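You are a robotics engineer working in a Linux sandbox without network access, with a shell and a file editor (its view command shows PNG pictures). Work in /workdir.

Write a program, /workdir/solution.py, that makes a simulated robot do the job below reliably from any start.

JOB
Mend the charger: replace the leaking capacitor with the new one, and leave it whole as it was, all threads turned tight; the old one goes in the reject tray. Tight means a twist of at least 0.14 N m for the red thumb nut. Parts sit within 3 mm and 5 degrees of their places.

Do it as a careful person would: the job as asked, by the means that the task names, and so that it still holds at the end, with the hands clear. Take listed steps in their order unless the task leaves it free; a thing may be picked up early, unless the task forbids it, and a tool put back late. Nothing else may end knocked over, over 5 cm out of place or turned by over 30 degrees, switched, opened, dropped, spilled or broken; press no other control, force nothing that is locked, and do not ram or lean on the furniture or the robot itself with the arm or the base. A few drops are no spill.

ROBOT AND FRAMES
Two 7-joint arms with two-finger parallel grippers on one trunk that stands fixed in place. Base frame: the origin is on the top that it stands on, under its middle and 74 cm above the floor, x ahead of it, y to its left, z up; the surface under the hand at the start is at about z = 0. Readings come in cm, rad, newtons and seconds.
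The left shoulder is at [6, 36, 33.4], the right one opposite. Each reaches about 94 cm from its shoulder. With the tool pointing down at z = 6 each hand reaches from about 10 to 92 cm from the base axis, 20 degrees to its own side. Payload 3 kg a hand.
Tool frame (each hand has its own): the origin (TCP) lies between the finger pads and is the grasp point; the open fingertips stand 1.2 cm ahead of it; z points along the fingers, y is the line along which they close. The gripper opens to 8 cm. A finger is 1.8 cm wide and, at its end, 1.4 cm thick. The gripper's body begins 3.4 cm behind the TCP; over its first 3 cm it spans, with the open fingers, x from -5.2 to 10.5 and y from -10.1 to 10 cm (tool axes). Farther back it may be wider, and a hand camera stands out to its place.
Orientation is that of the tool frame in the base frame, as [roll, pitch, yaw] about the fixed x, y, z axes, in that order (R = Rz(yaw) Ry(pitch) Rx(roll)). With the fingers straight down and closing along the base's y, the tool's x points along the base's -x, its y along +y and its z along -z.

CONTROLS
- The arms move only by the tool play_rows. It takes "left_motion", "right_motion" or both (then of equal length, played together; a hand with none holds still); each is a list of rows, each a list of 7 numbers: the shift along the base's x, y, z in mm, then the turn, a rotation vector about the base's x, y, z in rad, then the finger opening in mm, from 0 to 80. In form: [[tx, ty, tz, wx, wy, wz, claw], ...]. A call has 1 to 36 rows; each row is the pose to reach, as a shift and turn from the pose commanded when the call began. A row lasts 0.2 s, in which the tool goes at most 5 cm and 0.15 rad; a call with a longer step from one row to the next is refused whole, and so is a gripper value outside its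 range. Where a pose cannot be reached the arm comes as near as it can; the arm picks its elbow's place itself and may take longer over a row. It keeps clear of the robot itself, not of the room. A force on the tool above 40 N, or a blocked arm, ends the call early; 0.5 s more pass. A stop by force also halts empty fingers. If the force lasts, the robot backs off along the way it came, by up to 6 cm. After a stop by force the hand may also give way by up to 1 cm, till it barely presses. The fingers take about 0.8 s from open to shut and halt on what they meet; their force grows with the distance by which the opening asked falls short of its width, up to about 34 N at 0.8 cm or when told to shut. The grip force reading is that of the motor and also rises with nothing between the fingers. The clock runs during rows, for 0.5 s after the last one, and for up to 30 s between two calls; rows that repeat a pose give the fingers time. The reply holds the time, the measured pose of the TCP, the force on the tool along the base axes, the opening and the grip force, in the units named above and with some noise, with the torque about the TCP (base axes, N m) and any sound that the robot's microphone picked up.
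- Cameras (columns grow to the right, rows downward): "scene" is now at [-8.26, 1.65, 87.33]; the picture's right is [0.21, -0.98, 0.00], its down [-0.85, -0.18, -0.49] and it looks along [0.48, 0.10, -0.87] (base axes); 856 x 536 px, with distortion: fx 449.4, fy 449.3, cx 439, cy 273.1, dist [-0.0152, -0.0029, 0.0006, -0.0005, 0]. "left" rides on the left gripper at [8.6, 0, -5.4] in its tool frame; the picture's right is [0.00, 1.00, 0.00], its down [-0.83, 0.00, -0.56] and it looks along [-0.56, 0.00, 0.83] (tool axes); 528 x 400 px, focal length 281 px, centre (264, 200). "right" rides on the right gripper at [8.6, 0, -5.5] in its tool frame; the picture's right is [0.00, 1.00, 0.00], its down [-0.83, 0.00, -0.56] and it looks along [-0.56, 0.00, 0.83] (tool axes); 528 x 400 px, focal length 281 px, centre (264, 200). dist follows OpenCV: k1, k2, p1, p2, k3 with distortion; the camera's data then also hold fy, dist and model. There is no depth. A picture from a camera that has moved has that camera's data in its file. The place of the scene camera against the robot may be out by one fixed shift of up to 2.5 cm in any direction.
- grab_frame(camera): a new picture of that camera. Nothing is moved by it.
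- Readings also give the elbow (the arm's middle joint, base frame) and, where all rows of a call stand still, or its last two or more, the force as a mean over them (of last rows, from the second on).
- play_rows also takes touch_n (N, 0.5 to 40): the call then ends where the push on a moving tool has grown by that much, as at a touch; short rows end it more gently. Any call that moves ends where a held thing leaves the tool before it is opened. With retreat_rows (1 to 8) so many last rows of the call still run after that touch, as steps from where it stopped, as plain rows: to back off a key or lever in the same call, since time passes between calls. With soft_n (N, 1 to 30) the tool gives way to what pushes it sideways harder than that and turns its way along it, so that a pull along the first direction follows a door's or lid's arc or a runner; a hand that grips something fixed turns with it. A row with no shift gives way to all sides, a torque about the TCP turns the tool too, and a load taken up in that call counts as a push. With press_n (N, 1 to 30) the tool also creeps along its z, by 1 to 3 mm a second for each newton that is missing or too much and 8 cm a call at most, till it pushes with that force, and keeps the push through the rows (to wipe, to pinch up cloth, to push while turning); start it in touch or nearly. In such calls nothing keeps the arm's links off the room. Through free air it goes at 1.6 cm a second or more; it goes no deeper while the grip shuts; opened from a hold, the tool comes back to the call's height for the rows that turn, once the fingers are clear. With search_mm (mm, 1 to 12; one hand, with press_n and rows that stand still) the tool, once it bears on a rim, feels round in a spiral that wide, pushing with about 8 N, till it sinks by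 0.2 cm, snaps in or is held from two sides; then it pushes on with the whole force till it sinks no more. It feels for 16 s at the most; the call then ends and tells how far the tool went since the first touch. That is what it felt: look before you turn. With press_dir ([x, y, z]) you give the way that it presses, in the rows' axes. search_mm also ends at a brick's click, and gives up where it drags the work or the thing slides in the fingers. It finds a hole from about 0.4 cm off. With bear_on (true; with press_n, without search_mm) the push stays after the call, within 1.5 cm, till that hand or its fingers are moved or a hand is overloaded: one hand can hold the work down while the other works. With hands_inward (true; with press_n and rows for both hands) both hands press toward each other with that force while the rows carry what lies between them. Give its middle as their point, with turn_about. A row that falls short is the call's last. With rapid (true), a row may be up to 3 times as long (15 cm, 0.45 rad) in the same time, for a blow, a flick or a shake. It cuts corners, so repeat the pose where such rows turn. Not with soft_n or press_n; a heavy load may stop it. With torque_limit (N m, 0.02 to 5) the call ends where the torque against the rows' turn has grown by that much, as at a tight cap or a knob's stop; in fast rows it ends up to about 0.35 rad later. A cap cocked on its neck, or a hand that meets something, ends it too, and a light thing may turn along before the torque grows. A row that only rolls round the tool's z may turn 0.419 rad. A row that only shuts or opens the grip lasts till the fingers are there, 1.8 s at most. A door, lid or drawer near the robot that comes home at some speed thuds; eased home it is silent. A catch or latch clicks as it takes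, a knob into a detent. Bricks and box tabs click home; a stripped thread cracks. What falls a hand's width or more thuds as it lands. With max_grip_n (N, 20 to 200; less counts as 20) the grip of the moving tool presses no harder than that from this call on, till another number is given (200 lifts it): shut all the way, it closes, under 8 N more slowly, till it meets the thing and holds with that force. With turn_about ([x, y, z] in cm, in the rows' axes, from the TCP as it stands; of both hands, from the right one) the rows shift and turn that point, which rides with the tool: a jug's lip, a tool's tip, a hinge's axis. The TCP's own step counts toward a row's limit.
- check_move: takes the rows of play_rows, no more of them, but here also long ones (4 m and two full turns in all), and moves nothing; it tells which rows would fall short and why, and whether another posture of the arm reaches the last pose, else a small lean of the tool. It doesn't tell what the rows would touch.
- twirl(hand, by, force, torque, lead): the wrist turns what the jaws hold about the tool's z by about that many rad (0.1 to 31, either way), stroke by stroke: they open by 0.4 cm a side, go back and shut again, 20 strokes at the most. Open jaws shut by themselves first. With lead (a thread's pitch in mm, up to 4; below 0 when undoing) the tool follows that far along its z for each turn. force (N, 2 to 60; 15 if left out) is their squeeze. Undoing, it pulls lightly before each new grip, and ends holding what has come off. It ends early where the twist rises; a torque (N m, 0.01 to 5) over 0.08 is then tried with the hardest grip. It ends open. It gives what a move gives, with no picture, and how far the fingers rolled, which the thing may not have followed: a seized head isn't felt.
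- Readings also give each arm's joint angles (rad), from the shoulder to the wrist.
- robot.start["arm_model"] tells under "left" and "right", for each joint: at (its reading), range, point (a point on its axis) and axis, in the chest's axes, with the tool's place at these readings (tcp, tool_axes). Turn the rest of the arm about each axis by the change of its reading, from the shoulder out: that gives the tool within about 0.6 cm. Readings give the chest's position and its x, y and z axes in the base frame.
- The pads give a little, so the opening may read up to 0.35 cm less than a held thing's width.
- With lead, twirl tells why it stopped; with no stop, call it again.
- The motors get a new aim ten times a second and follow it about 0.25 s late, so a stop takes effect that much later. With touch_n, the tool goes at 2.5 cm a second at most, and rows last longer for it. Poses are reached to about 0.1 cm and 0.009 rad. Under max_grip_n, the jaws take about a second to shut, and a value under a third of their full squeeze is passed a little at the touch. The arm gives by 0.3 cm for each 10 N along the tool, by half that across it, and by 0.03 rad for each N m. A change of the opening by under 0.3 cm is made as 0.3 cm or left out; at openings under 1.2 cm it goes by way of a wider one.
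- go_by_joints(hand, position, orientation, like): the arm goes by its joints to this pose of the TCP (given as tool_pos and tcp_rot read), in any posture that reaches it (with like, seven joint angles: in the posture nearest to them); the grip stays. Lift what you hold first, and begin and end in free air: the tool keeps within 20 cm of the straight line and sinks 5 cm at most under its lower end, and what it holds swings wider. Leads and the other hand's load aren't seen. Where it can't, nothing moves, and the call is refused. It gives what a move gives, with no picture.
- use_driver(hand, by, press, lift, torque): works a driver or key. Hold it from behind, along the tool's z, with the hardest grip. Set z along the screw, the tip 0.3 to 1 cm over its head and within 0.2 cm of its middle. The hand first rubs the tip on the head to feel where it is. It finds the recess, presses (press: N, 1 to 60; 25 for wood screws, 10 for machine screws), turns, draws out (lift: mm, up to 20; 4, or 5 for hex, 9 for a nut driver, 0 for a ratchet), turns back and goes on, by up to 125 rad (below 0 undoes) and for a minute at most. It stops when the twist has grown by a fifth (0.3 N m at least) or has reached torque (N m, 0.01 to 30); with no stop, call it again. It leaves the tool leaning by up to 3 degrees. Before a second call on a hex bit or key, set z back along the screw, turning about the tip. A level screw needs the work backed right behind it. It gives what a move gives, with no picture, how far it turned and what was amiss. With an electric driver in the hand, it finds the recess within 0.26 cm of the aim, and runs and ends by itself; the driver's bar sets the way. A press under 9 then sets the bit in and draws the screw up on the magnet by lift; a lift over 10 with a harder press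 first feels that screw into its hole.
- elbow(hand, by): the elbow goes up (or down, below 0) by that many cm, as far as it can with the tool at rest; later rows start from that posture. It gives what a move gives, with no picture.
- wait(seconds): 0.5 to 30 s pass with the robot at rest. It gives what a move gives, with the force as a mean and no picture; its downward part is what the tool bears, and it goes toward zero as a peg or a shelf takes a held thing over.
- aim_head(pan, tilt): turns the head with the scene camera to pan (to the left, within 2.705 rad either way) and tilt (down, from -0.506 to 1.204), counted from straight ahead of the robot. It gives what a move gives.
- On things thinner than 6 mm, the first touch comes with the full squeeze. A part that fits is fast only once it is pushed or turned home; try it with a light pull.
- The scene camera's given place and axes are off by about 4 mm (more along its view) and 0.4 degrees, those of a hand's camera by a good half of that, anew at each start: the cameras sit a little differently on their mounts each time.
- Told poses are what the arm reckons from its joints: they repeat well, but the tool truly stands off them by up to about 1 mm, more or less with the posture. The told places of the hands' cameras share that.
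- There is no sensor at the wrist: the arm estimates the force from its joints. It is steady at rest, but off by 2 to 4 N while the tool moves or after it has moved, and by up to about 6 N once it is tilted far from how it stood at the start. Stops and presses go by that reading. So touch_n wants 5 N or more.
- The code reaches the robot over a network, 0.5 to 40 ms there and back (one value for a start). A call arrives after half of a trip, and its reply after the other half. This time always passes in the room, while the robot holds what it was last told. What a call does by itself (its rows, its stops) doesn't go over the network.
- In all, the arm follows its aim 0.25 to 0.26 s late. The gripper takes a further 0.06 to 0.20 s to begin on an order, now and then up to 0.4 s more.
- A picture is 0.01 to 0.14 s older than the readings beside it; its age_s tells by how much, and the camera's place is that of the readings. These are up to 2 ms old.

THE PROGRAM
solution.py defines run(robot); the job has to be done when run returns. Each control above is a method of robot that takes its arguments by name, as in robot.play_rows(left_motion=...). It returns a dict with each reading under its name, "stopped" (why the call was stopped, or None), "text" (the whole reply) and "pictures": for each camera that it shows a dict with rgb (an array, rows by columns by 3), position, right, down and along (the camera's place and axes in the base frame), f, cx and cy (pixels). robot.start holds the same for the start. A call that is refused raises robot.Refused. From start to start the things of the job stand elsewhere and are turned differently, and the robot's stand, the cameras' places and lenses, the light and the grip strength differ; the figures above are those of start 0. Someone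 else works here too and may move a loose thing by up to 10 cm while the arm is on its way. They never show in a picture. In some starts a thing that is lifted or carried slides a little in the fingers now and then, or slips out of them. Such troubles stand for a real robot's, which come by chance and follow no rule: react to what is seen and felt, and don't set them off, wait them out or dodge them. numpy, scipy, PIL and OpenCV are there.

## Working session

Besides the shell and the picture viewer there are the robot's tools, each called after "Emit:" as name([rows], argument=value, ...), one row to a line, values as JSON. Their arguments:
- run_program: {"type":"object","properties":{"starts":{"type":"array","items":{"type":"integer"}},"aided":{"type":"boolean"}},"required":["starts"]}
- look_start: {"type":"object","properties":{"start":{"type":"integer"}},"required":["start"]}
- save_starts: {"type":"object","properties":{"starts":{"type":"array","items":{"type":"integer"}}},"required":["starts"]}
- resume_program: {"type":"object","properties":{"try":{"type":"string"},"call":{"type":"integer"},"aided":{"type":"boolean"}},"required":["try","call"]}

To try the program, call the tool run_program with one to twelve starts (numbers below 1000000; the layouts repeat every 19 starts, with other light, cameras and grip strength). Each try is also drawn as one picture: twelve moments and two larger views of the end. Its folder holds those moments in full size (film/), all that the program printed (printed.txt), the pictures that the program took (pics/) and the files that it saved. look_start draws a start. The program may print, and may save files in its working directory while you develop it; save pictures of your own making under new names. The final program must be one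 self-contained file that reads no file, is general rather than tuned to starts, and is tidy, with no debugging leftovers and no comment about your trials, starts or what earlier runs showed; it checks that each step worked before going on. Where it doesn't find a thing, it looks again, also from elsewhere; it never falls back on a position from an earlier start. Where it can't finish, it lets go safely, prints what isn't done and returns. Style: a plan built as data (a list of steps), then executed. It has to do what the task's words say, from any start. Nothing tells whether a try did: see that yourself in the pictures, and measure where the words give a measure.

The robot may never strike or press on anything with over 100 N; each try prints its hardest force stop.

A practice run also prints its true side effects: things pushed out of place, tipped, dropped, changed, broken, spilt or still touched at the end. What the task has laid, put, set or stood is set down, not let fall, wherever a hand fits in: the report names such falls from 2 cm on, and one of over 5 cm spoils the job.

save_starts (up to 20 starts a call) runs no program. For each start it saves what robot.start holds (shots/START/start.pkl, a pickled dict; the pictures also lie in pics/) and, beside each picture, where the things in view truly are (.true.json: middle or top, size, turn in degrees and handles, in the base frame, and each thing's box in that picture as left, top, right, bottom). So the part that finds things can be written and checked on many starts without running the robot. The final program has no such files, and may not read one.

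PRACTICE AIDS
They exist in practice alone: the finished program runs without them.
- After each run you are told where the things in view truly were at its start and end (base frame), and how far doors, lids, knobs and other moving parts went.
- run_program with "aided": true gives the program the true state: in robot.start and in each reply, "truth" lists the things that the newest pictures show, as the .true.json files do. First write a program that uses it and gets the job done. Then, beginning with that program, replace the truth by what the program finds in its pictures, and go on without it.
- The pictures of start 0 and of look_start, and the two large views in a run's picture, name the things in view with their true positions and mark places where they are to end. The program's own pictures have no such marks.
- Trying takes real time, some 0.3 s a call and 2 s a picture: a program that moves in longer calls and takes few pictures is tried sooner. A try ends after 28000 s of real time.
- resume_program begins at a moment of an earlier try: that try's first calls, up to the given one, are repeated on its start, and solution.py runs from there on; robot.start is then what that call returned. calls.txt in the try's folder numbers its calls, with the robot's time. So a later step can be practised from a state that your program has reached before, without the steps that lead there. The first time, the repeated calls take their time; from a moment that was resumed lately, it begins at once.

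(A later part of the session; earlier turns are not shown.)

```bash
cd /workdir; cat src/e_find.py; sed -n 1,290p src/f_work.py
```

```text
# ---------------------------------------------------------------- spotting parts

ON_BENCH = (0.7, 0.7, 0, 0, 0, 0.15)
ANYWHERE = (0.7, 0.7, 0.7, 0.1, 0.1, 0.15)
BASES = (((0, 0), 6.5), ((6, 36), 11.5), ((6, -36), 11.5))
CELL, CORNER = 0.5, np.array([-4.0, -40.0])
GRID = CORNER + CELL * np.dstack(np.meshgrid(np.arange(140), np.arange(210), indexing="ij"))


def footing(pose):
    """The level frame at the origin of a pose."""
    return shift(*place_of(pose))


def blobs(view, colour):
    """The convex outlines of the patches of a colour."""
    mask = (view.mask(colour) & ~view.hidden).view(np.uint8)
    mask = cv2.morphologyEx(mask, cv2.MORPH_OPEN, np.ones((2, 2), np.uint8))
    contours, _ = cv2.findContours(mask, cv2.RETR_LIST, cv2.CHAIN_APPROX_SIMPLE)
    return [cv2.convexHull(contour)[:, 0].astype(np.float32) for contour in contours
            if cv2.contourArea(contour) > 40 and cv2.contourArea(contour, True) < 0]


def centroid(polygon):
    moments = cv2.moments(polygon)
    return np.array([moments["m10"], moments["m01"]]) / max(moments["m00"], 1e-6)


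def guesses(view, kind, floors):
    """Rough poses in which a part would cover one of the blobs of its colour.

    floors holds the levels that it may lie on, each with a mask of where that level is.
    """
    colour, index = kind.mark

    def shape(pose):
        pixels = np.clip(view.project(carry(pose, kind.patches[index].corners)), -5000, 5000)
        return pixels[hull_of(pixels)].astype(np.float32)

    for blob, rest, (floor, extent) in itertools.product(blobs(view, colour), kind.rests, floors):
        middle = carry(rest, kind.patches[index].corners).mean(axis=0)
        spot, area = view.at_level(centroid(blob), floor + middle[2]), cv2.contourArea(blob)
        if not values_at(extent, spot[None], beyond=False)[0]:
            continue
        poses = [level(*spot, yaw) @ shift(*-middle) @ rest for yaw in np.arange(0, math.pi, deg(7.5))]
        if not 0.4 < area / max(cv2.contourArea(shape(poses[0])), 1.0) < 2.5:
            continue
        common = np.array([cv2.intersectConvexConvex(blob, shape(pose))[0] for pose in poses])
        overlap = common / (area + np.array([cv2.contourArea(shape(pose)) for pose in poses]) - common)
        if overlap.max() > 0.5:
            yield from lookalikes(kind, poses[overlap.argmax()], spot)


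def lookalikes(kind, pose, middle):
    """A pose and those with the same rough outline: turned end for end, or rolled over."""
    ends = [pose, shift(*middle) @ turn(z=math.pi) @ shift(*-middle) @ pose]
    if is_lying(pose) and kind.period:
        return [end @ turn(z=deg(roll)) for end in ends for roll in (0, 45, 90, 135)]
    return ends if kind.period > math.pi else ends[:1]


def shape_of(thing, riders):
    """The patches of a thing and of the parts that ride on it."""
    return thing.kind.patches + [patch._replace(corners=carry(part.offset, patch.corners))
                                 for part in riders for patch in part.kind.patches]


class Bench:
    """What is known of the bench: the things of the job, and where there is room."""

    def __init__(self):
        self.charger, self.tray = Part("charger", CHARGER), Part("reject tray", TRAY)
        self.parts = {name: Part(name, kind, seat) for name, (kind, seat) in STACK.items()}
        for part in self.parts.values():
            if part.kind is not NEW_CAPACITOR:
                part.carrier, part.offset = self.charger, part.seat
        self.heights = np.full(GRID.shape[:2], 30.0, np.float32)

    def riders(self, thing):
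        return [part for part in self.parts.values() if part.carrier is thing]

    def placed(self):
        """The things whose places on the bench or the charger are known."""
        return [thing for thing in (self.charger, self.tray, *self.parts.values())
                if thing.offset is not None and not isinstance(thing.carrier, Arm)]

    def floors(self):
        """The levels that a part may have fallen on: the low parts of the bench, and the tops of things."""
        tops = [(solid[:, 2].max(), cells_under(solid, margin=2)) for thing in self.placed()
                if thing is not self.tray for solid in thing.solids]
        return [(0.0, self.relief() < 10)] + tops

    def recognise(self, thing, view, fallen=False):
        """The pose in which the view shows a thing, or None; a fallen one may lie on top of others."""
        patches, last = shape_of(thing, self.riders(thing)), thing.pose
        twins = [part.middle for part in self.placed() if part.kind is thing.kind and part is not thing]

        def best(poses, least):
            fits = [fit(patches, pose, [view], ANYWHERE if fallen else ON_BENCH, footing(pose)) for pose in poses]
            fits = [found for found in fits if found.support >= least
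                    and all(np.linalg.norm(twin - middle_of(thing.kind, found.pose)) > 1.4 for twin in twins)]
            return max(fits, key=lambda found: found.merit, default=Fit(None))

        least = 0.6 if fallen else 0.5
        found = best([] if last is None else lookalikes(thing.kind, last, thing.middle), least)
        if found.support < 0.75:
            floors = self.floors() if fallen else [(0.0, np.ones(GRID.shape[:2], bool))]
            found = max(found, best(guesses(view, thing.kind, floors), least), key=lambda found: found.merit)
        if found.pose is None:
            return None
        reversed_ = last is not None and abs(wrap(yaw_of(found.pose) - yaw_of(last))) > math.pi / 2
        return found.pose @ turn(z=math.pi) if reversed_ and thing.kind is GUARD else found.pose

    def update_round(self, part, view):
        """Follow the loose parts beside a part, which may have been pushed along with it."""
        for other in self.placed():
            if other.seat is not None and other.carrier is None and 0 < math.dist(other.middle, part.middle) < 8:
                pose = self.recognise(other, view)
                other.offset = other.offset if pose is None else pose

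    def note(self, view):
        """Lower the height map wherever the view shows free air with the mat behind it."""
        bare = view.bare_mat()
        for z in (0, 1, 2, 3, 4, 5, 7, 10):
            free = view.read(bare, view.project(np.dstack([GRID, np.full(GRID.shape[:2], z)])))
            self.heights[free] = np.minimum(self.heights[free], z)

    def relief(self, without=None):
        """The height map, with the known things drawn in at their present places.

        Views from above cannot bound the height of narrow things such as leads; they count as low.
        """
        wide = cv2.morphologyEx(self.heights, cv2.MORPH_OPEN, np.ones((15, 15), np.uint8))
        heights = cv2.dilate(np.maximum(wide, np.minimum(self.heights, 2.5)), np.ones((3, 3), np.uint8))
        solids = [(thing, solid) for thing in self.placed() for solid in thing.solids]
        for _, solid in solids:
            heights[cells_under(solid, margin=3)] = 0
        for centre, radius in BASES:
            heights[np.linalg.norm(GRID - centre, axis=2) < radius] = 30
        return piled_up(heights, [solid for thing, solid in solids if thing is not without])


def cells_under(solid, margin):
    mask = np.zeros(GRID.shape[:2], np.uint8)
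    cells = ((solid[hull_of(solid[:, :2]), :2] - CORNER) / CELL).round().astype(np.int32)
    cv2.fillConvexPoly(mask, cells[:, ::-1].copy(), 1)
    return cv2.dilate(mask, np.ones((3, 3), np.uint8), iterations=margin) > 0


def piled_up(relief, solids):
    for solid in solids:
        relief = np.maximum(relief, cells_under(solid, margin=1) * (solid[:, 2].max() + 0.2))
    return relief


def values_at(layer, points, beyond):
    """What a map of the bench holds under the points."""
    cells = ((points[:, :2] - CORNER) / CELL).round().astype(int)
    inside = ((cells >= 0) & (cells < layer.shape)).all(axis=1)
    return np.where(inside, layer[tuple((cells * inside[:, None]).T)], beyond)


def clash(relief, points):
    """How deep the points dip into a height map, all told."""
    return np.maximum(values_at(relief, points, beyond=30) - np.maximum(points[:, 2], 0), 0).sum()


# ---------------------------------------------------------------- the work

def camera_at(x, y, z, yaw, tilt=0.0):
    """The tool pose that brings the camera to a place, looking ahead along the yaw."""
    return level(x, y, z, yaw) @ turn(y=tilt) @ FLIP @ shift(-8.6, 0, 5.45)


def raised(pose, by):
    return shift(z=by) @ pose


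AHEAD = deg(90)     # the right hand's handiest yaw
LOOKOUTS = [camera_at(x, y, z, deg(yaw), deg(tilt)) for x, y, z, yaw, tilt in (
    (26, -6, 40, 90, 25), (30, 17, 35, 90, 5), (38, 12, 35, 180, 10),
    (36, -10, 35, 180, 10), (34, 26, 33, 150, 10), (16, 12, 36, 30, 15), (40, 0, 38, 90, 20))]
CALIBRATION = ((225, 8, 23.5), (180, 7, 26), (135, 9, 23.5), (45, 7, 26), (5, 8, 23.5), (90, 11, 23.5))
HAND_OVER = level(38, 0, 28, -AHEAD) @ turn(y=deg(-45)) @ FLIP
AS_GRIPPED = (0.04, 0.2, 1.0, 0.01, 0.01, 0.01)
PASSED_OVER = (0.3, 0.2, 1.0, 0.01, 0.01, 0.01)
SWAYING = (0.5, 0.2, 1.0, 0.01, 0.15, 0.01)
SKEW = deg(35)      # the hand's turn from the line of the studs that clears them at the socket
TOUCH = 7.0         # N
LEAD = 0.8          # mm a turn
THREAD = 0.5        # how far a nut rises till it leaves its thread
SNUG = 0.2          # N m at which the running down of a nut ends
TIGHT = 0.2         # N m that a nut has to bear: 0.14, and a margin for the wrist's coarse reading
ENTRY = {NEW_CAPACITOR: SOCKET_TOP + 0.7, BOARD: STUD_TOP, SLEEVE: STUD_TOP, GUARD: STUD_TOP - 1.45, NUT: STUD_TOP}


def grasps(kind, pose):
    """Tool poses that grip a part on the bench, the one that allows fitting it first."""
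    if not is_lying(pose):
        angles = (0, 180) if kind.period else (0, 30, -30, 60, -60, 90, -90, 120, -120, 150, -150, 180)
        return [pose @ level(0, 0, kind.grip, deg(angle)) @ FLIP for angle in angles]
    yaw, length = math.atan2(pose[1, 2], pose[0, 2]), length_of(kind)
    height = max(pose[2, 3] + 0.2, np.vstack(solids_of(kind, pose))[:, 2].min() + 1.45)
    foot, waist, top = (level(*carry(pose, [0, 0, z])[:2], height, yaw)
                        for z in (min(0.7, length - 2.7), length / 2, length - 0.7))
    return [foot @ FLIP] + [raised(spot, abs(lean) / 100) @ turn(z=deg(angle)) @ turn(y=deg(lean)) @ FLIP
                            for lean in (0, 25, -25) for spot in (waist, top, foot)
                            for angle in (0, 180, 15, -15, 165, -165, 30, -30, 150, -150)]


def awkwardness(arm, tool, kind, relief):
    """How badly a tool pose suits an arm and its open hand; zero if there is room all round."""
    return arm.strain(tool) + clash(relief, carry(tool, hand_points(kind.opening)))


def finger_room(kind, pose):
    """The strip of mat where the fingers go round a part."""
    return carry(grasps(kind, pose)[0], box(0.7, kind.opening / 2 + 1.5, (0, 0))) * [1, 1, 0]


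class Mender:
    """The steps of the job."""

    def __init__(self, robot):
        station = Station(robot)
        self.left = Arm(station, "left", RESTING, [0.0, deg(65), deg(130)])
        self.right = Arm(station, "right", TRAVEL, [deg(20), deg(-35)])
        self.bench = Bench()

    # ------------------------------------------------------------ looking

    def call_on(self, arm):
        """Get one arm ready for work, with the other at rest."""
        (self.left if arm is self.right else self.right).retire()
        arm.wake()

    def can_reach(self, arm, pose):
        self.call_on(arm)
        return arm.can_reach(pose)

    def look_from(self, arm, pose):
        self.call_on(arm)
        arm.fly(pose)
        view = arm.look()
        if arm.load:
            view.ignoring(arm.load)
        self.bench.note(view)
        return view

    def close_views(self, spot, size):
        """Arms and tool poses for views of a spot from nearly above, from several sides."""
        for arm, angle in itertools.product((self.right, self.left), (0, 60, -60, 30, -30, 90, -90, 120)):
            yaw = deg(angle) + (AHEAD if arm is self.right else 0.0)
            pose = level(*spot[:2], 0, yaw) @ camera_at(-3.0 - size, 0, TRAVEL + 5.5, 0)
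            if not arm.strain(pose):
                yield arm, pose

    def views_of(self, thing):
        """Close views of a thing, taken one by one as they are asked for."""
        size = np.linalg.norm(np.vstack(thing.solids)[:, :2] - thing.middle[:2], axis=1).max()
        for arm, pose in self.close_views(thing.middle, size):
            if self.can_reach(arm, pose):
                yield self.look_from(arm, pose)

    def search(self, thing):
        """Look for a thing, first where it was lost and then over the whole bench."""
        fallen = thing.seat is not None
        nearby = [] if thing.lost_over is None else list(self.close_views(thing.lost_over, 5.0))[:3]
        for arm, pose in nearby + [(self.right, lookout) for lookout in LOOKOUTS]:
            if self.can_reach(arm, pose):
                thing.offset = self.bench.recognise(thing, self.look_from(arm, pose), fallen)
                if thing.offset is not None and (not fallen or self.triangulate(thing)):
                    return
        raise Trouble(f"the {thing.name} is nowhere to be seen")

    def triangulate(self, part):
        """Measure the height and the tilt of a part from two sides; tell whether it is truly there."""
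        views = list(itertools.islice(self.views_of(part), 2))
        if len({view.arm for view in views}) > 1:
            views.pop()
        found = views and fit(part.kind.patches, part.pose, views, ANYWHERE, footing(part.pose), reaches=(20, 10, 5, 3, 2))
        part.offset = found.pose if found and found.support > 0.5 else None
        return part.offset is not None

    def find(self, thing):
        """Measure from close by where a thing lies, searching for it if it has gone."""
        for _ in range(3):
            if thing.offset is None:
                self.search(thing)
            expected, sighting = thing.middle, None
            for view in itertools.islice(self.views_of(thing), 2):
                sighting = self.bench.recognise(thing, view)
                if sighting is not None:
                    break
            thing.offset = sighting
            if sighting is not None and np.linalg.norm(thing.middle - expected) < 2.0:
                return view
        raise Trouble(f"the {thing.name} was not seen clearly")

    def confirm(self, thing, view):
        """The pose in which a view shows a thing that should not have moved since it was found."""
        patches = shape_of(thing, self.bench.riders(thing))
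        found = fit(patches, thing.pose, [view], ON_BENCH, footing(thing.pose), reaches=(20, 10, 5, 2))
        if found.support < 0.3 or np.greater(apart(thing.pose, found.pose), (1.0, 0.2)).any():
            raise Trouble(f"the {thing.name} is not where it was")
        return found.pose

    def gauge(self, part):
        """Measure how a part sits in the right hand, where it may have slid; return the view beyond it."""
        view, patches = self.right.look(), BARREL if part.kind is NEW_CAPACITOR else part.kind.patches
        slack = {NUT: AS_GRIPPED, SLEEVE: AS_GRIPPED, NEW_CAPACITOR: PASSED_OVER}.get(part.kind, SWAYING)
        for slack in (slack, SWAYING):
            found = max((fit(patches, raised(part.pose, -slid), [view], slack, self.right.pose, reaches=(14, 8, 4, 2))
                         for slid in (0, 0.7, 1.4)), key=lambda found: found.support)
            if found.support > 0.55:
                break
        if found.support < 0.4:
            raise Trouble(f"the {part.name} was not seen in the fingers")
        part.rides_on(self.right, found.pose)
        return view.ignoring(part)

    def gauge_blades(self, part):
        """Measure with the left camera how the blades of a held capacitor stand."""
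        view = self.left.look()
        poses = [part.pose @ turn(z=deg(roll)) for roll in range(0, 180, 15)]
        ends = [fit(BLADE_END, pose, [view], (0.3, 0.3, 0.3, 0.02, 0.02, 2.0)) for pose in poses]
        tips = [fit(BLADE_TIPS, end.pose, [view], (0.1, 0.1, 0.1, 0, 0, 2.0), reaches=(4, 3, 3, 2)) for end in ends]
        found = max(tips, key=lambda found: found.support)
        if found.support < 0.55:
            raise Trouble(f"the blades of the {part.name} were not seen")
        part.rides_on(part.carrier, found.pose)

    # ------------------------------------------------------------ picking and placing

    def close_on(self, arm, part, grasp):
        """Bring the open fingers round a part along their own axis, and shut them on it."""
        if arm.move(grasp @ shift(z=-0.3), stride=0.6, touch=TOUCH + 2):
            raise Trouble(f"the fingers met something on their way to the {part.name}")
        arm.settle(grasp)
        if not -0.3 < arm.grip(part.kind.width - SQUEEZE) - part.kind.width < 0.8:
            arm.grip(part.kind.opening)
            raise Trouble(f"the fingers missed the {part.name}")

    def take(self, arm, part):
        """Note that a part is in the fingers, which square it and centre it between them."""
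        hold = inverse(arm.pose) @ part.pose
        if is_lying(hold) or part.kind in (GUARD, BOARD):
            length = hold[:3, 2 if is_lying(hold) else 0]
            hold = turn(z=-wrap(math.atan2(length[1], length[0]), math.pi)) @ hold
        elif part.kind is not NEW_CAPACITOR:
            hold = hold @ turn(z=-yaw_of(FLIP @ hold))
        part.carrier, part.offset, arm.load = arm, shift(y=-hold[1, 3]) @ hold, part

    def release(self, part, carrier):
        """Let go of a part, which then rides on the carrier, and draw the hand back."""
        arm = part.carrier
        part.rides_on(carrier, part.pose)
        arm.load = None
        arm.grip(part.kind.opening)
        arm.move(arm.pose @ shift(z=-3.0), stride=1.5)

    def taker(self, pose):
        """The hand that fetches a part: what lies on its side has to be passed over."""
        return self.left if is_lying(pose) else self.right

    def pick_up(self, arm, part, grasp):
        """Lift a part off the bench, after a last look that it is still there."""
        part.is_ready = False
        arm.grip(part.kind.opening)
        arm.fly(raised(grasp, 4.0))
        pose = self.confirm(part, arm.look())
        grasp, part.offset = pose @ inverse(part.pose) @ grasp, pose
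        self.close_on(arm, part, grasp)
        self.take(arm, part)
        self.lift(part)

    def lift(self, part):
        """Raise a held part straight up, feeling its way as long as it may be on the studs.

        A nut is unscrewed as it rises, or the mouth of its thread would hold it back.
        """
        arm, charger = part.carrier, self.bench.charger
        rise = STUD_TOP + 0.5 - part.pose[2, 3]
        if part.kind in (OLD_CAPACITOR, NEW_CAPACITOR):
            arm.move(raised(arm.pose, 1.5), stride=0.4)
        elif 0 < rise < 6 and math.dist(part.middle[:2], charger.pose[:2, 3]) < 8:
            room = np.clip(arm.roll_at(arm.pose) + ROLL, 0, 0.9)
            twist, stride = (-room, 0.1) if part.kind is NUT else (0.0, 0.4)
            if arm.move(raised(arm.pose, rise) @ turn(z=twist), stride=stride, touch=2 * TOUCH):
                self.release(part, charger)
                part.offset = part.seat
                raise Trouble(f"the {part.name} is stuck")
        arm.move(at_height(arm.pose, TRAVEL))

    def lower(self, part, target, onto=None):
        """Bring a held part down on what lies under the target pose."""
        arm = part.carrier
        goal = target @ inverse(part.offset)
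        arm.fly(raised(goal, 4.0))
        if onto:
            self.confirm(onto, arm.look().ignoring(part))
        if arm.move(raised(goal, 0.7), stride=0.6, touch=TOUCH + 2):
            raise Trouble(f"something lies where the {part.name} was to go")
        if not arm.move(raised(goal, -0.8), stride=0.15, touch=TOUCH):
            raise Trouble(f"the {part.name} met nothing to stand on")

    def free_places(self, part, rest, margin=0, tolerance=0):
        """Poses on the bare mat from which a part can be fetched, the handiest first."""
        kind, charger, relief = part.kind, self.bench.charger, self.bench.relief(without=part)
        for other in self.bench.parts.values():
            for pose in (other.parking, other.offset if other.carrier is None else None):
                if other is not part and pose is not None:
                    handled_meanwhile = other.seat[2, 3] <= part.seat[2, 3]
                    strips = [finger_room(other.kind, pose)] if handled_meanwhile else []
                    relief = piled_up(relief, solids_of(other.kind, pose) + strips)
        relief = cv2.dilate(relief, np.ones((2 * margin + 1,) * 2, np.uint8))
        x, y = np.abs(np.vstack(solids_of(kind, rest))[:, :2]).max(axis=0) + 0.7
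        area = np.array([(a, b, 0) for a in np.linspace(-x, x, int(3 * x)) for b in np.linspace(-y, y, int(3 * y))])
        near = carry(charger.pose, [12, 6, 0] if x > 5 else [-24, 0, 0]) if part.parking is None else part.parking[:3, 3]
        free = (relief == 0) & (GRID[..., 0] > 11) & (GRID[..., 0] < charger.pose[0, 3] + 11)
        spots = itertools.product(GRID[::2, ::2][free[::2, ::2]], np.radians((0, 30, -30, 60, -60, 90, -90)))
        for spot, angle in sorted(spots, key=lambda pair: math.dist(pair[0], near[:2]) + 6 * abs(pair[1])):
            place = level(*spot, 0, angle if is_lying(rest) else AHEAD + angle)
            spare = tolerance - clash(relief, carry(place, area))
            if spare >= 0 and awkwardness(self.taker(rest), grasps(kind, place @ rest)[0], kind, relief) <= spare:
                yield place @ rest

    def set_down(self, part):
        """Put a held part on a free place of the mat, or the board for want of one on the guard."""
        arm, relief, guard = part.carrier, self.bench.relief(), self.bench.parts["guard"]
        if is_lying(part.offset):
            rest = part.kind.rests[-1] @ turn(z=-math.atan2(part.offset[2, 1], part.offset[2, 0]))
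        else:
            rest = shift(z=-min(patch.corners[:, 2].min() for patch in part.kind.patches))
        places = [itertools.islice(self.free_places(part, rest, tolerance=tolerance), 60) for tolerance in (0, 3, 15)]
        if part.kind is BOARD and guard.carrier is None and guard.offset is not None:
            places.insert(1, [raised(guard.pose, 1.6)])
        for place in itertools.chain(*places):
            tool = place @ inverse(part.offset)
            if not (is_lying(rest) and awkwardness(arm, tool, part.kind, relief)) and self.can_reach(arm, tool):
                arm.fly(at_height(tool, TRAVEL))
                if not is_lying(rest):
                    self.gauge(part)
                self.lower(part, place, guard if place[2, 3] > rest[2, 3] + 1 else None)
                self.release(part, None)
                part.offset = shift(*(place_of(part.pose) - place_of(place))[:2]) @ place
                return
        raise Trouble(f"there is no room for the {part.name}")

    def choose_grasp(self, part):
        """An arm and a grasp for a part on the bench, and whether it can be fitted from that grasp."""
        relief, options = self.bench.relief(without=part), grasps(part.kind, part.pose)
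        proper = options[:1] if part.kind.period or is_lying(part.pose) else options
        choices = [(self.taker(part.pose), grasp, True) for grasp in proper]
        choices += [(arm, grasp, False) for arm in (self.right, self.left) for grasp in options]
```

```bash
cd /workdir; sed -n 291,560p src/f_work.py; cat src/g_plan.py; cat dev/hook.py
```

```text
        costs = [awkwardness(arm, grasp, part.kind, relief) for arm, grasp, _ in choices]
        for index in np.argsort(costs, kind="stable"):
            if costs[index] < 30 and self.can_reach(*choices[index][:2]):
                return choices[index]
        raise Trouble(f"neither hand can get at the {part.name}")

    def fetch(self, part):
        """Get a part from wherever it lies into the right hand, held as it is needed for fitting."""
        if part.carrier is self.bench.charger:
            self.detach(part)
        for _ in range(4):
            if part.carrier is self.right and part.is_ready:
                return
            if part.carrier is not None:
                self.set_down(part)
            self.bench.update_round(part, self.find(part))
            arm, grasp, proper = self.choose_grasp(part)
            self.pick_up(arm, part, grasp)
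            if proper and arm is self.left:
                self.pass_over(part)
            part.is_ready = proper
        raise Trouble(f"the {part.name} cannot be taken the right way")

    def pass_over(self, part):
        """Give a part that the left hand holds crosswise to the right hand, top first."""
        left, right = self.left, self.right
        left.fly(HAND_OVER)
        if part.kind is NEW_CAPACITOR:
            self.gauge_blades(part)
        along = -part.pose[:3, 2]
        across = unit(np.cross(along, left.pose[:3, 2]))
        facing = part.pose @ shift(z=length_of(part.kind) - 0.35)
        facing[:3, :3] = np.array([np.cross(across, along), across, along]).T
        skew = yaw_of(FLIP @ inverse(facing) @ part.pose)
        roll = min(np.radians(range(-35, 36, 5)), key=lambda roll: abs(abs(wrap(skew + roll, math.pi)) - SKEW) + abs(roll) / 2)
        grasp = facing @ turn(z=roll if part.kind.period else 0.0)
        right.grip(part.kind.opening)
        right.move(grasp @ shift(z=-10), grasp @ shift(z=-3))
        self.close_on(right, part, grasp)
        self.take(right, part)
        left.load = None
        left.grip(part.kind.opening)
        left.move(left.pose @ shift(1.0, 0, -1.5), stride=1.0)
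        if part.kind is NEW_CAPACITOR:
            self.gauge_blades(part)
        self.part_hands()
        self.call_on(right)

    def part_hands(self):
        """Draw the empty hand away if the two have met."""
        if apart(self.left.pose, self.right.pose)[0] < 8:
            arm, way = (self.left, shift(4.0, 0, -4.0)) if self.right.load else (self.right, shift(z=-10.0))
            arm.move(arm.pose @ way, stride=1.5)

    def recover(self):
        """Bring the hands into free air after a trouble, and note a part that has left the fingers."""
        for arm in (self.right, self.left):
            if arm.has_lost_load():
                arm.load.is_lost()
                arm.load = None
            if arm.load is None and arm.opening < arm.gap - 0.3:
                arm.grip(min(arm.gap + 1.2, 8.0))
            if arm.pose[2, 3] < TRAVEL - 1 and arm.load:
                self.lift(arm.load)
            elif arm.pose[2, 3] < TRAVEL - 1:
                back = arm.pose @ shift(z=-3.0)
                arm.move(back, at_height(back, max(TRAVEL, back[2, 3])), stride=1.0)
        self.part_hands()

    def give_up(self):
        """Put down whatever is in the hands, and take them away."""
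        self.recover()
        for arm in (self.right, self.left):
            if arm.load:
                self.set_down(arm.load)
        self.stand_back()

    # ------------------------------------------------------------ steps

    def survey(self):
        """Find the charger, the tray and the new capacitor, and see where the mat is bare."""
        views = [self.look_from(self.right, lookout) for lookout in LOOKOUTS[:4]]
        for thing in (self.bench.charger, self.bench.tray, self.bench.parts["new capacitor"]):
            for view in views:
                if thing.offset is None:
                    thing.offset = self.bench.recognise(thing, view)
            if thing.offset is None:
                self.search(thing)

    def calibrate(self):
        """Learn how the right camera sits on its mount, by viewing the charger from all round."""
        charger = self.bench.charger
        if charger.offset is None:
            self.search(charger)
        x, y, _ = place_of(charger.pose)
        poses = [level(x, y, 0, deg(yaw)) @ camera_at(-back, 0, z, 0) for yaw, back, z in CALIBRATION]
        views = [self.look_from(self.right, pose) for pose in poses if not self.right.strain(pose)]
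        patches = shape_of(charger, self.bench.riders(charger))
        found = fit(patches, charger.pose, views, ON_BENCH, mount_slack=(0.3,) * 3 + (0.005,) * 3,
                    reaches=(20, 10, 5, 3, 2))
        if found.support < 0.7:
            charger.offset = None
            raise Trouble("the views of the charger do not agree")
        charger.offset, self.right.mount = found.pose, found.mount

    def share_out_the_mat(self):
        """Keep a place free for each part that will have to be put down, the large ones first."""
        for name in ("guard", "new capacitor", "first nut", "second nut", "first sleeve", "second sleeve", "board"):
            part = self.bench.parts[name]
            places = (place for margin in (1, 0) for place in self.free_places(part, part.kind.rests[0], margin))
            part.parking = next((place for place in itertools.islice(places, 30)
                                 if is_lying(place) or self.right.can_reach(grasps(part.kind, place)[0])), None)

    def unscrew(self, part, grasp):
        """Turn a nut till it comes off its thread or will turn no more, and keep hold of it."""
        arm = self.right
        for _ in range(6):
            reply = arm.twirl(-31, lead=-LEAD)
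            if reply["stopped"]:
                part.offset = raised(part.seat, THREAD)
                if "still held" not in reply["text"]:
                    arm.grip(part.kind.opening)
                    self.close_on(arm, part, raised(grasp, THREAD))
                return
            arm.settle(at_height(grasp, min(arm.pose[2, 3], grasp[2, 3] + THREAD)))
        raise Trouble(f"the {part.name} does not come off")

    def detach(self, part):
        """Take a part off the charger."""
        arm, charger = self.right, self.bench.charger
        self.find(charger)
        grasp = part.pose @ level(0, 0, part.kind.grip, -SKEW if part.kind is OLD_CAPACITOR else 0.0) @ FLIP
        arm.grip(part.kind.opening)
        arm.fly(at_height(grasp, STUD_TOP + 3))
        self.check_charger(arm.look())
        self.close_on(arm, part, grasp)
        if part.kind is NUT:
            self.unscrew(part, grasp)
        self.take(arm, part)
        part.is_ready = True
        self.lift(part)
        arm.fly(at_height(grasp, TRAVEL))

    def check_charger(self, view):
        charger = self.bench.charger
        if apart(charger.pose, self.confirm(charger, view))[0] > 0.5:
            raise Trouble("the charger has moved")

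    def take_off(self, name):
        """Take a part off the charger and stand it on the mat."""
        part = self.bench.parts[name]
        self.fetch(part)
        self.set_down(part)

    def is_tray_filled(self):
        """Whether something shows in the tray."""
        view = self.find(self.bench.tray)
        mouth = view.cover([carry(self.bench.tray.pose, box(5.0, 4.0, (2.8, 2.8)))]) & ~view.hidden
        return (mouth & ~view.mask("red") & ~view.mask("orange")).sum() > 0.035 * mouth.sum()

    def place_in_tray(self, part):
        """The pose in which a held capacitor leans on the floor of the tray, ready to lie down."""
        tray = self.bench.tray
        relief = self.bench.relief(without=tray)
        yaws = sorted(np.arange(4) * math.pi / 2 + yaw_of(tray.pose), key=lambda yaw: abs(wrap(yaw - AHEAD)))
        for yaw, side in itertools.product(yaws, (1, -1)):
            target = level(*tray.pose[:2, 3], 1.15, yaw) @ shift(-1.5 * side) @ turn(y=deg(20) * side)
            tool = target @ inverse(part.offset)
            if not awkwardness(self.right, tool, part.kind, relief) and self.can_reach(self.right, tool):
                return target
        raise Trouble("the hand does not fit over the tray")

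    def discard(self, name):
        """Pull the old capacitor and lay it in the tray."""
        part, tray = self.bench.parts[name], self.bench.tray
        if part.carrier is None and self.is_tray_filled():
            return
        self.fetch(part)
        self.find(tray)
        self.lower(part, self.place_in_tray(part), tray)
        self.release(part, None)
        part.is_lost()
        if not self.is_tray_filled():
            raise Trouble(f"the {name} is not in the tray")

    def line_up(self, part):
        """Bring a part just over its studs or its socket, and tell the tool pose that seats it."""
        arm, charger = self.right, self.bench.charger
        blocks_the_view = part.kind in (GUARD, BOARD)
        if blocks_the_view:
            if part.carrier is arm:
                self.set_down(part)
            self.find(charger)
        self.fetch(part)
        if not blocks_the_view:
            self.find(charger)
        if part.kind.period == math.pi and abs(yaw_of(FLIP @ part.offset)) > math.pi / 2:
            part.offset = part.offset @ turn(z=math.pi)
        seat = charger.pose @ part.seat
        arm.fly(at_height(seat, STUD_TOP + 2.0) @ inverse(part.offset))
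        self.check_charger(self.gauge(part))
        over = at_height(seat, ENTRY[part.kind] + 0.4) @ inverse(part.offset)
        if arm.move(raised(over, 0.3), stride=0.6, touch=TOUCH + 2):
            raise Trouble(f"the {part.name} met something on its way down")
        arm.settle(over)
        return seat @ inverse(part.offset)

    def slide_home(self, part, goal):
        """Lower a part till it bears, and tell how far it then stands over its seat."""
        if not self.right.move(raised(goal, -1.0), stride=0.15, touch=TOUCH + 3):
            raise Trouble(f"the {part.name} met no seat")
        return part.pose[2, 3] - part.seat[2, 3]

    def thread_on(self, part, proud):
        """Slide a part down the studs till it stands no more than so much over its seat."""
        goal = self.line_up(part)
        if self.slide_home(part, goal) > proud:
            self.right.stand(press_n=8, search_mm=3)
            if self.slide_home(part, at_height(self.right.pose, goal[2, 3])) > proud:
                raise Trouble(f"the {part.name} does not go down")

    def leave_fitted(self, part):
        self.release(part, self.bench.charger)
        part.offset, part.parking = part.seat, None

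    def put_back(self, name):
        """Put a part onto the studs."""
        part = self.bench.parts[name]
        self.thread_on(part, proud=0.3)
        self.leave_fitted(part)

    def plug_in(self, name):
        """Push the new capacitor into the socket till it snaps in."""
        part, arm = self.bench.parts[name], self.right
        self.slide_home(part, self.line_up(part))
        if not any("snap" in arm.stand(press_n=force, search_mm=3)["text"] for force in (20, 28)):
            raise Trouble(f"the {name} does not snap into the socket")
        self.leave_fitted(part)

    def screw_on(self, name):
        """Put a nut on its stud, run it down and turn it tight."""
        part, arm, charger = self.bench.parts[name], self.right, self.bench.charger
        self.thread_on(part, proud=0.8)
        seated = charger.pose @ part.seat @ shift(z=part.kind.grip) @ FLIP
        height = part.pose[2, 3] + part.kind.grip - 0.1
        part.carrier, part.offset, part.parking, arm.load = charger, part.seat, None, None
        arm.grip(part.kind.opening)
        rolled = 0.0
        for _ in range(7):
            arm.settle(at_height(seated, max(height, seated[2, 3])))
            reply = arm.twirl(31, lead=LEAD, torque=SNUG)
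            rolled, height = rolled + abs(reply["fingers rolled"]), arm.pose[2, 3]
            if "twist" in reply["text"] and rolled > 25:
                arm.settle(seated)
                if arm.wring() >= TIGHT:
                    arm.move(raised(arm.pose, 3.0))
                    return
        raise Trouble(f"the {name} does not get tight")

    def stand_back(self):
        """Take both hands away."""
        for arm in (self.right, self.left):
            arm.retire()


# ---------------------------------------------------------------- the plan

Step = namedtuple("Step", "words action part", defaults=(None,))

PLAN = [
    Step("look over the bench", Mender.survey),
    Step("measure the camera's mount", Mender.calibrate),
    Step("choose where to put the parts down", Mender.share_out_the_mat),
    Step("undo the first thumb nut", Mender.take_off, "first nut"),
    Step("undo the second thumb nut", Mender.take_off, "second nut"),
    Step("lift off the guard", Mender.take_off, "guard"),
    Step("lift off the first sleeve", Mender.take_off, "first sleeve"),
    Step("lift off the second sleeve", Mender.take_off, "second sleeve"),
    Step("lift off the board", Mender.take_off, "board"),
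    Step("put the leaking capacitor in the reject tray", Mender.discard, "old capacitor"),
    Step("plug in the new capacitor", Mender.plug_in, "new capacitor"),
    Step("put the board back", Mender.put_back, "board"),
    Step("put the second sleeve back", Mender.put_back, "second sleeve"),
    Step("put the first sleeve back", Mender.put_back, "first sleeve"),
    Step("put the guard back", Mender.put_back, "guard"),
    Step("turn the second thumb nut tight", Mender.screw_on, "second nut"),
    Step("turn the first thumb nut tight", Mender.screw_on, "first nut"),
    Step("take the hands away", Mender.stand_back),
]
TRIES = 4


def carry_out(mender, step):
    """Do one step, trying again after a trouble; tell whether it is done."""
    for attempt in range(TRIES):
        try:
            if attempt:
                mender.recover()
            step.action(mender, *([step.part] if step.part else []))
            return True
        except Trouble as trouble:
            print(f"While trying to {step.words}: {trouble}.")
    return False


def run(robot):
    mender = Mender(robot)
    for number, step in enumerate(PLAN):
        if not carry_out(mender, step):
            print("Not done: " + "; ".join(left.words for left in PLAN[number:]) + ".")
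            carry_out(mender, Step("let go", Mender.give_up))
            return
    print("The charger is mended.")

# ---- dev hook
import pickle as _pk, time as _time, sys as _sys, traceback as _tb, base64 as _b64
np.set_printoptions(precision=2, suppress=True, linewidth=170)
_N=[0]; _CALLS=[0]; _T={}
NAMES={'charger':'charger','reject tray':'reject tray','old capacitor':'leaking capacitor','new capacitor':'new capacitor','board':'regulator board','guard':'slotted guard','first sleeve':'spacer sleeve','second sleeve':'spacer sleeve','first nut':'red thumb nut','second nut':'red thumb nut'}
def extra(r):
    std=('t:','left_','right_','chest','head pan','left joints','right joints')
    return ' | '.join(l for l in r['text'].split('\n') if l and not l.startswith(std))
_print=print
def log(*a):
    with open('log.txt','a') as f: _print('[%d %.0f]'%(_CALLS[0],_T.get('t',0)),*a,file=f)
def print(*a): log('***',*a); _print(_CALLS[0],*[str(x)[:150] for x in a])
_call=Station.call
def _dev_call(self,control,**k):
    r=_call(self,control,**k); _CALLS[0]+=1; _T['t']=self.readings['t']; _T['st']=self
    if control not in('grab_frame','check_move'): open('joints.txt','a').write('%d %s %s\n'%(_CALLS[0],control[:5],' '.join('%s %s'%(np.round(r[h+'_tool_pos']),np.round(r[h+'_joint angles'],1)) for h in('right','left'))))
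    if control=='grab_frame': _T['truth']=r.get('truth')
    elif control!='check_move' and (r.get('stopped') or 'heard' in r['text'] or control=='twirl' or 'press_n' in k or 'out of reach' in r['text']):
        h=k.get('hand') or ('left' if 'left_motion' in k else 'right')
        log('  ',control,'z%.2f'%r[h+'_tool_pos'][2],'F',r[h+'_contact_force'],'gap',r[h+'_finger_gap'],extra(r).replace('the force on the tool changed by as much as was asked','TOUCH').split('; the commanded pose')[0][:300],'T%s'%r[h+'_torque'] if control=='twirl' else '')
    return r
Station.call=_dev_call
_look=Arm.look
def _dev_look(self):
    v=_look(self); _N[0]+=1; f=_sys._getframe(1); pic=self.station.readings['pictures'][self.side]
    tag='/'.join(g.function for g in __import__('inspect').stack(0)[1:5])
    d=dict(pic={k:x for k,x in pic.items() if k!='rgb'},side=self.side,pose=self.pose,gap=self.gap,mount=self.mount.copy(),white=self.white,truth=_T.get('truth'),t=_T['t'],call=_CALLS[0],tag=tag,step=_T.get('step'),state=snap(_T['m']) if 'm' in _T else None,png=cv2.imencode('.png',pic['rgb'])[1])
    _pk.dump(d,open('v%03d.pkl'%_N[0],'wb'))
    return v
Arm.look=_dev_look
def err(part):
    if part.offset is None: return 'unknown'
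    m=carry(part.pose,[0,-3.2,5.6]) if part.kind is CHARGER else part.middle
    ts=[t for t in _T.get('truth') or [] if t['name']==NAMES[part.name] and 'centre' in t]
    s='%s yaw%.1f tilt%.1f'%(m,math.degrees(yaw_of(part.pose)),math.degrees(math.acos(np.clip(part.pose[2,2],-1,1))))
    if ts:
        t=min(ts,key=lambda t:np.linalg.norm(m-t['centre'])); s+=' err%s true %s/%s'%(m-t['centre'],t['yaw'],t['tilt'])
    return s
def after(name,say):
    f=getattr(Mender,name)
    def g(self,*a,**k):
        r=f(self,*a,**k); log('  ',name,say(self,r,*a)); return r
    setattr(Mender,name,g)
def holdof(p):
    h=FLIP@p.offset if abs(p.offset[2,2])>.5 else p.offset; return 'hold%s rot%s'%(place_of(p.offset),np.degrees(turn_of(h)).round(1))
after('find',lambda m,r,p:p.name+' '+err(p))
after('gauge',lambda m,r,p,*a:holdof(p)+' s%.2f '%_T['sup']+err(p))
after('triangulate',lambda m,r,p:p.name+' s%.2f '%_T['sup']+err(p))
after('gauge_blades',lambda m,r,p:'%s hold%s spin%.1f '%(p.carrier.side,place_of(p.offset),math.degrees(yaw_of((FLIP if p.carrier is m.right else turn(y=deg(90)))@p.offset)))+err(p))
after('choose_grasp',lambda m,r,p:'%s %s %s yaw%.0f cost%.1f'%(r[0].side,r[2],place_of(r[1]),math.degrees(yaw_of(r[1]@FLIP)),awkwardness(r[0],r[1],p.kind,m.bench.relief(without=p))))
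after('take',lambda m,r,a,p:holdof(p)+' gap%.2f'%a.gap)
_wring=Arm.wring
def _dw(self):
    L=[]; mv=self.move
    def m2(*a,**k): mv(*a,**k); L.append('%.2f/%.2f'%(self.read('torque')[2],self.gap))
    self.move=m2
    try: r=_wring(self)
    finally: del self.move
    log('   wring %.2f'%r,' '.join(L[8:]),'idle %.2f'%np.mean([float(x.split('/')[0]) for x in L[:8]])); return r
Arm.wring=_dw
def things(m): return {'charger':m.bench.charger,'reject tray':m.bench.tray,**m.bench.parts}
_fit=fit
def fit(*a,**k):
    r=_fit(*a,**k); _T['sup']=r.support; return r
after('confirm',lambda m,r,p,v:'%s d%s dyaw%.1f s%.2f'%(p.name,place_of(r)-place_of(p.pose),math.degrees(yaw_of(r@inverse(p.pose))),_T['sup']))
after('slide_home',lambda m,r,p,g:'%s left %.2f F%s'%(p.name,r,m.right.read('contact_force')))
def snap(m,full=False):
    nm=lambda c:None if c is None else getattr(c,'side',None) or c.name
    return dict(things={k:(nm(p.carrier),p.offset) for k,p in things(m).items()},parking={k:p.parking for k,p in things(m).items()},ready={k:p.is_ready for k,p in things(m).items()},heights=m.bench.heights.astype(np.uint8) if full else None,arms={a.side:(a.mount,a.white,a.opening,nm(a.load)) for a in(m.left,m.right)})
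def restore(m,s):
    by={**things(m),'left':m.left,'right':m.right,None:None}
    for k,(c,o) in s['things'].items(): by[k].carrier,by[k].offset,by[k].parking=by[c],o,s['parking'][k]
    for k,(mo,w,op,l) in s['arms'].items(): a=by[k]; a.mount,a.white,a.opening,a.load=mo,w,op,by[l]
    for k,x in s.get('ready',{}).items(): by[k].is_ready=x
    m.bench.heights=s['heights'].astype(np.float32)
def resumed(robot):
    S=_pk.loads(__import__('zlib').decompress(_b64.b64decode(STATE))); robot.start['arm_model']=S['arm_model']; m=_T['m']=Mender(robot); restore(m,S['state']); _CALLS[0]=S['call']
    return m
_carry_out=carry_out
def carry_out(m,step):
    _T['m']=m; i=_T['step']=PLAN.index(step) if step in PLAN else 99
    _pk.dump(dict(state=snap(m,True),call=_CALLS[0],arm_model=m.right.station.readings['arm_model']),open('s%02d.pkl'%i,'wb'))
    if i==3: log(str({n[:8]:p.parking is not None and (*place_of(p.parking)[:2].round().astype(int).tolist(),round(math.degrees(yaw_of(p.parking)))) for n,p in m.bench.parts.items()}))
    log('STEP',i,step.words,'j',m.right.read('joint angles')[[0,1,2,6]].round(1))
    return _carry_out(m,step)
def steps(m,a,b=None):
    for s in PLAN[a:b]:
        if not carry_out(m,s): return print('gave up')
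_run=run
def guarded(f,*a):
    try: f(*a)
    except Exception as e: log(_tb.format_exc()); print('CRASH',repr(e)[:200],_tb.extract_tb(e.__traceback__)[-1][1:3])
def run(robot): guarded(_run,robot)
```

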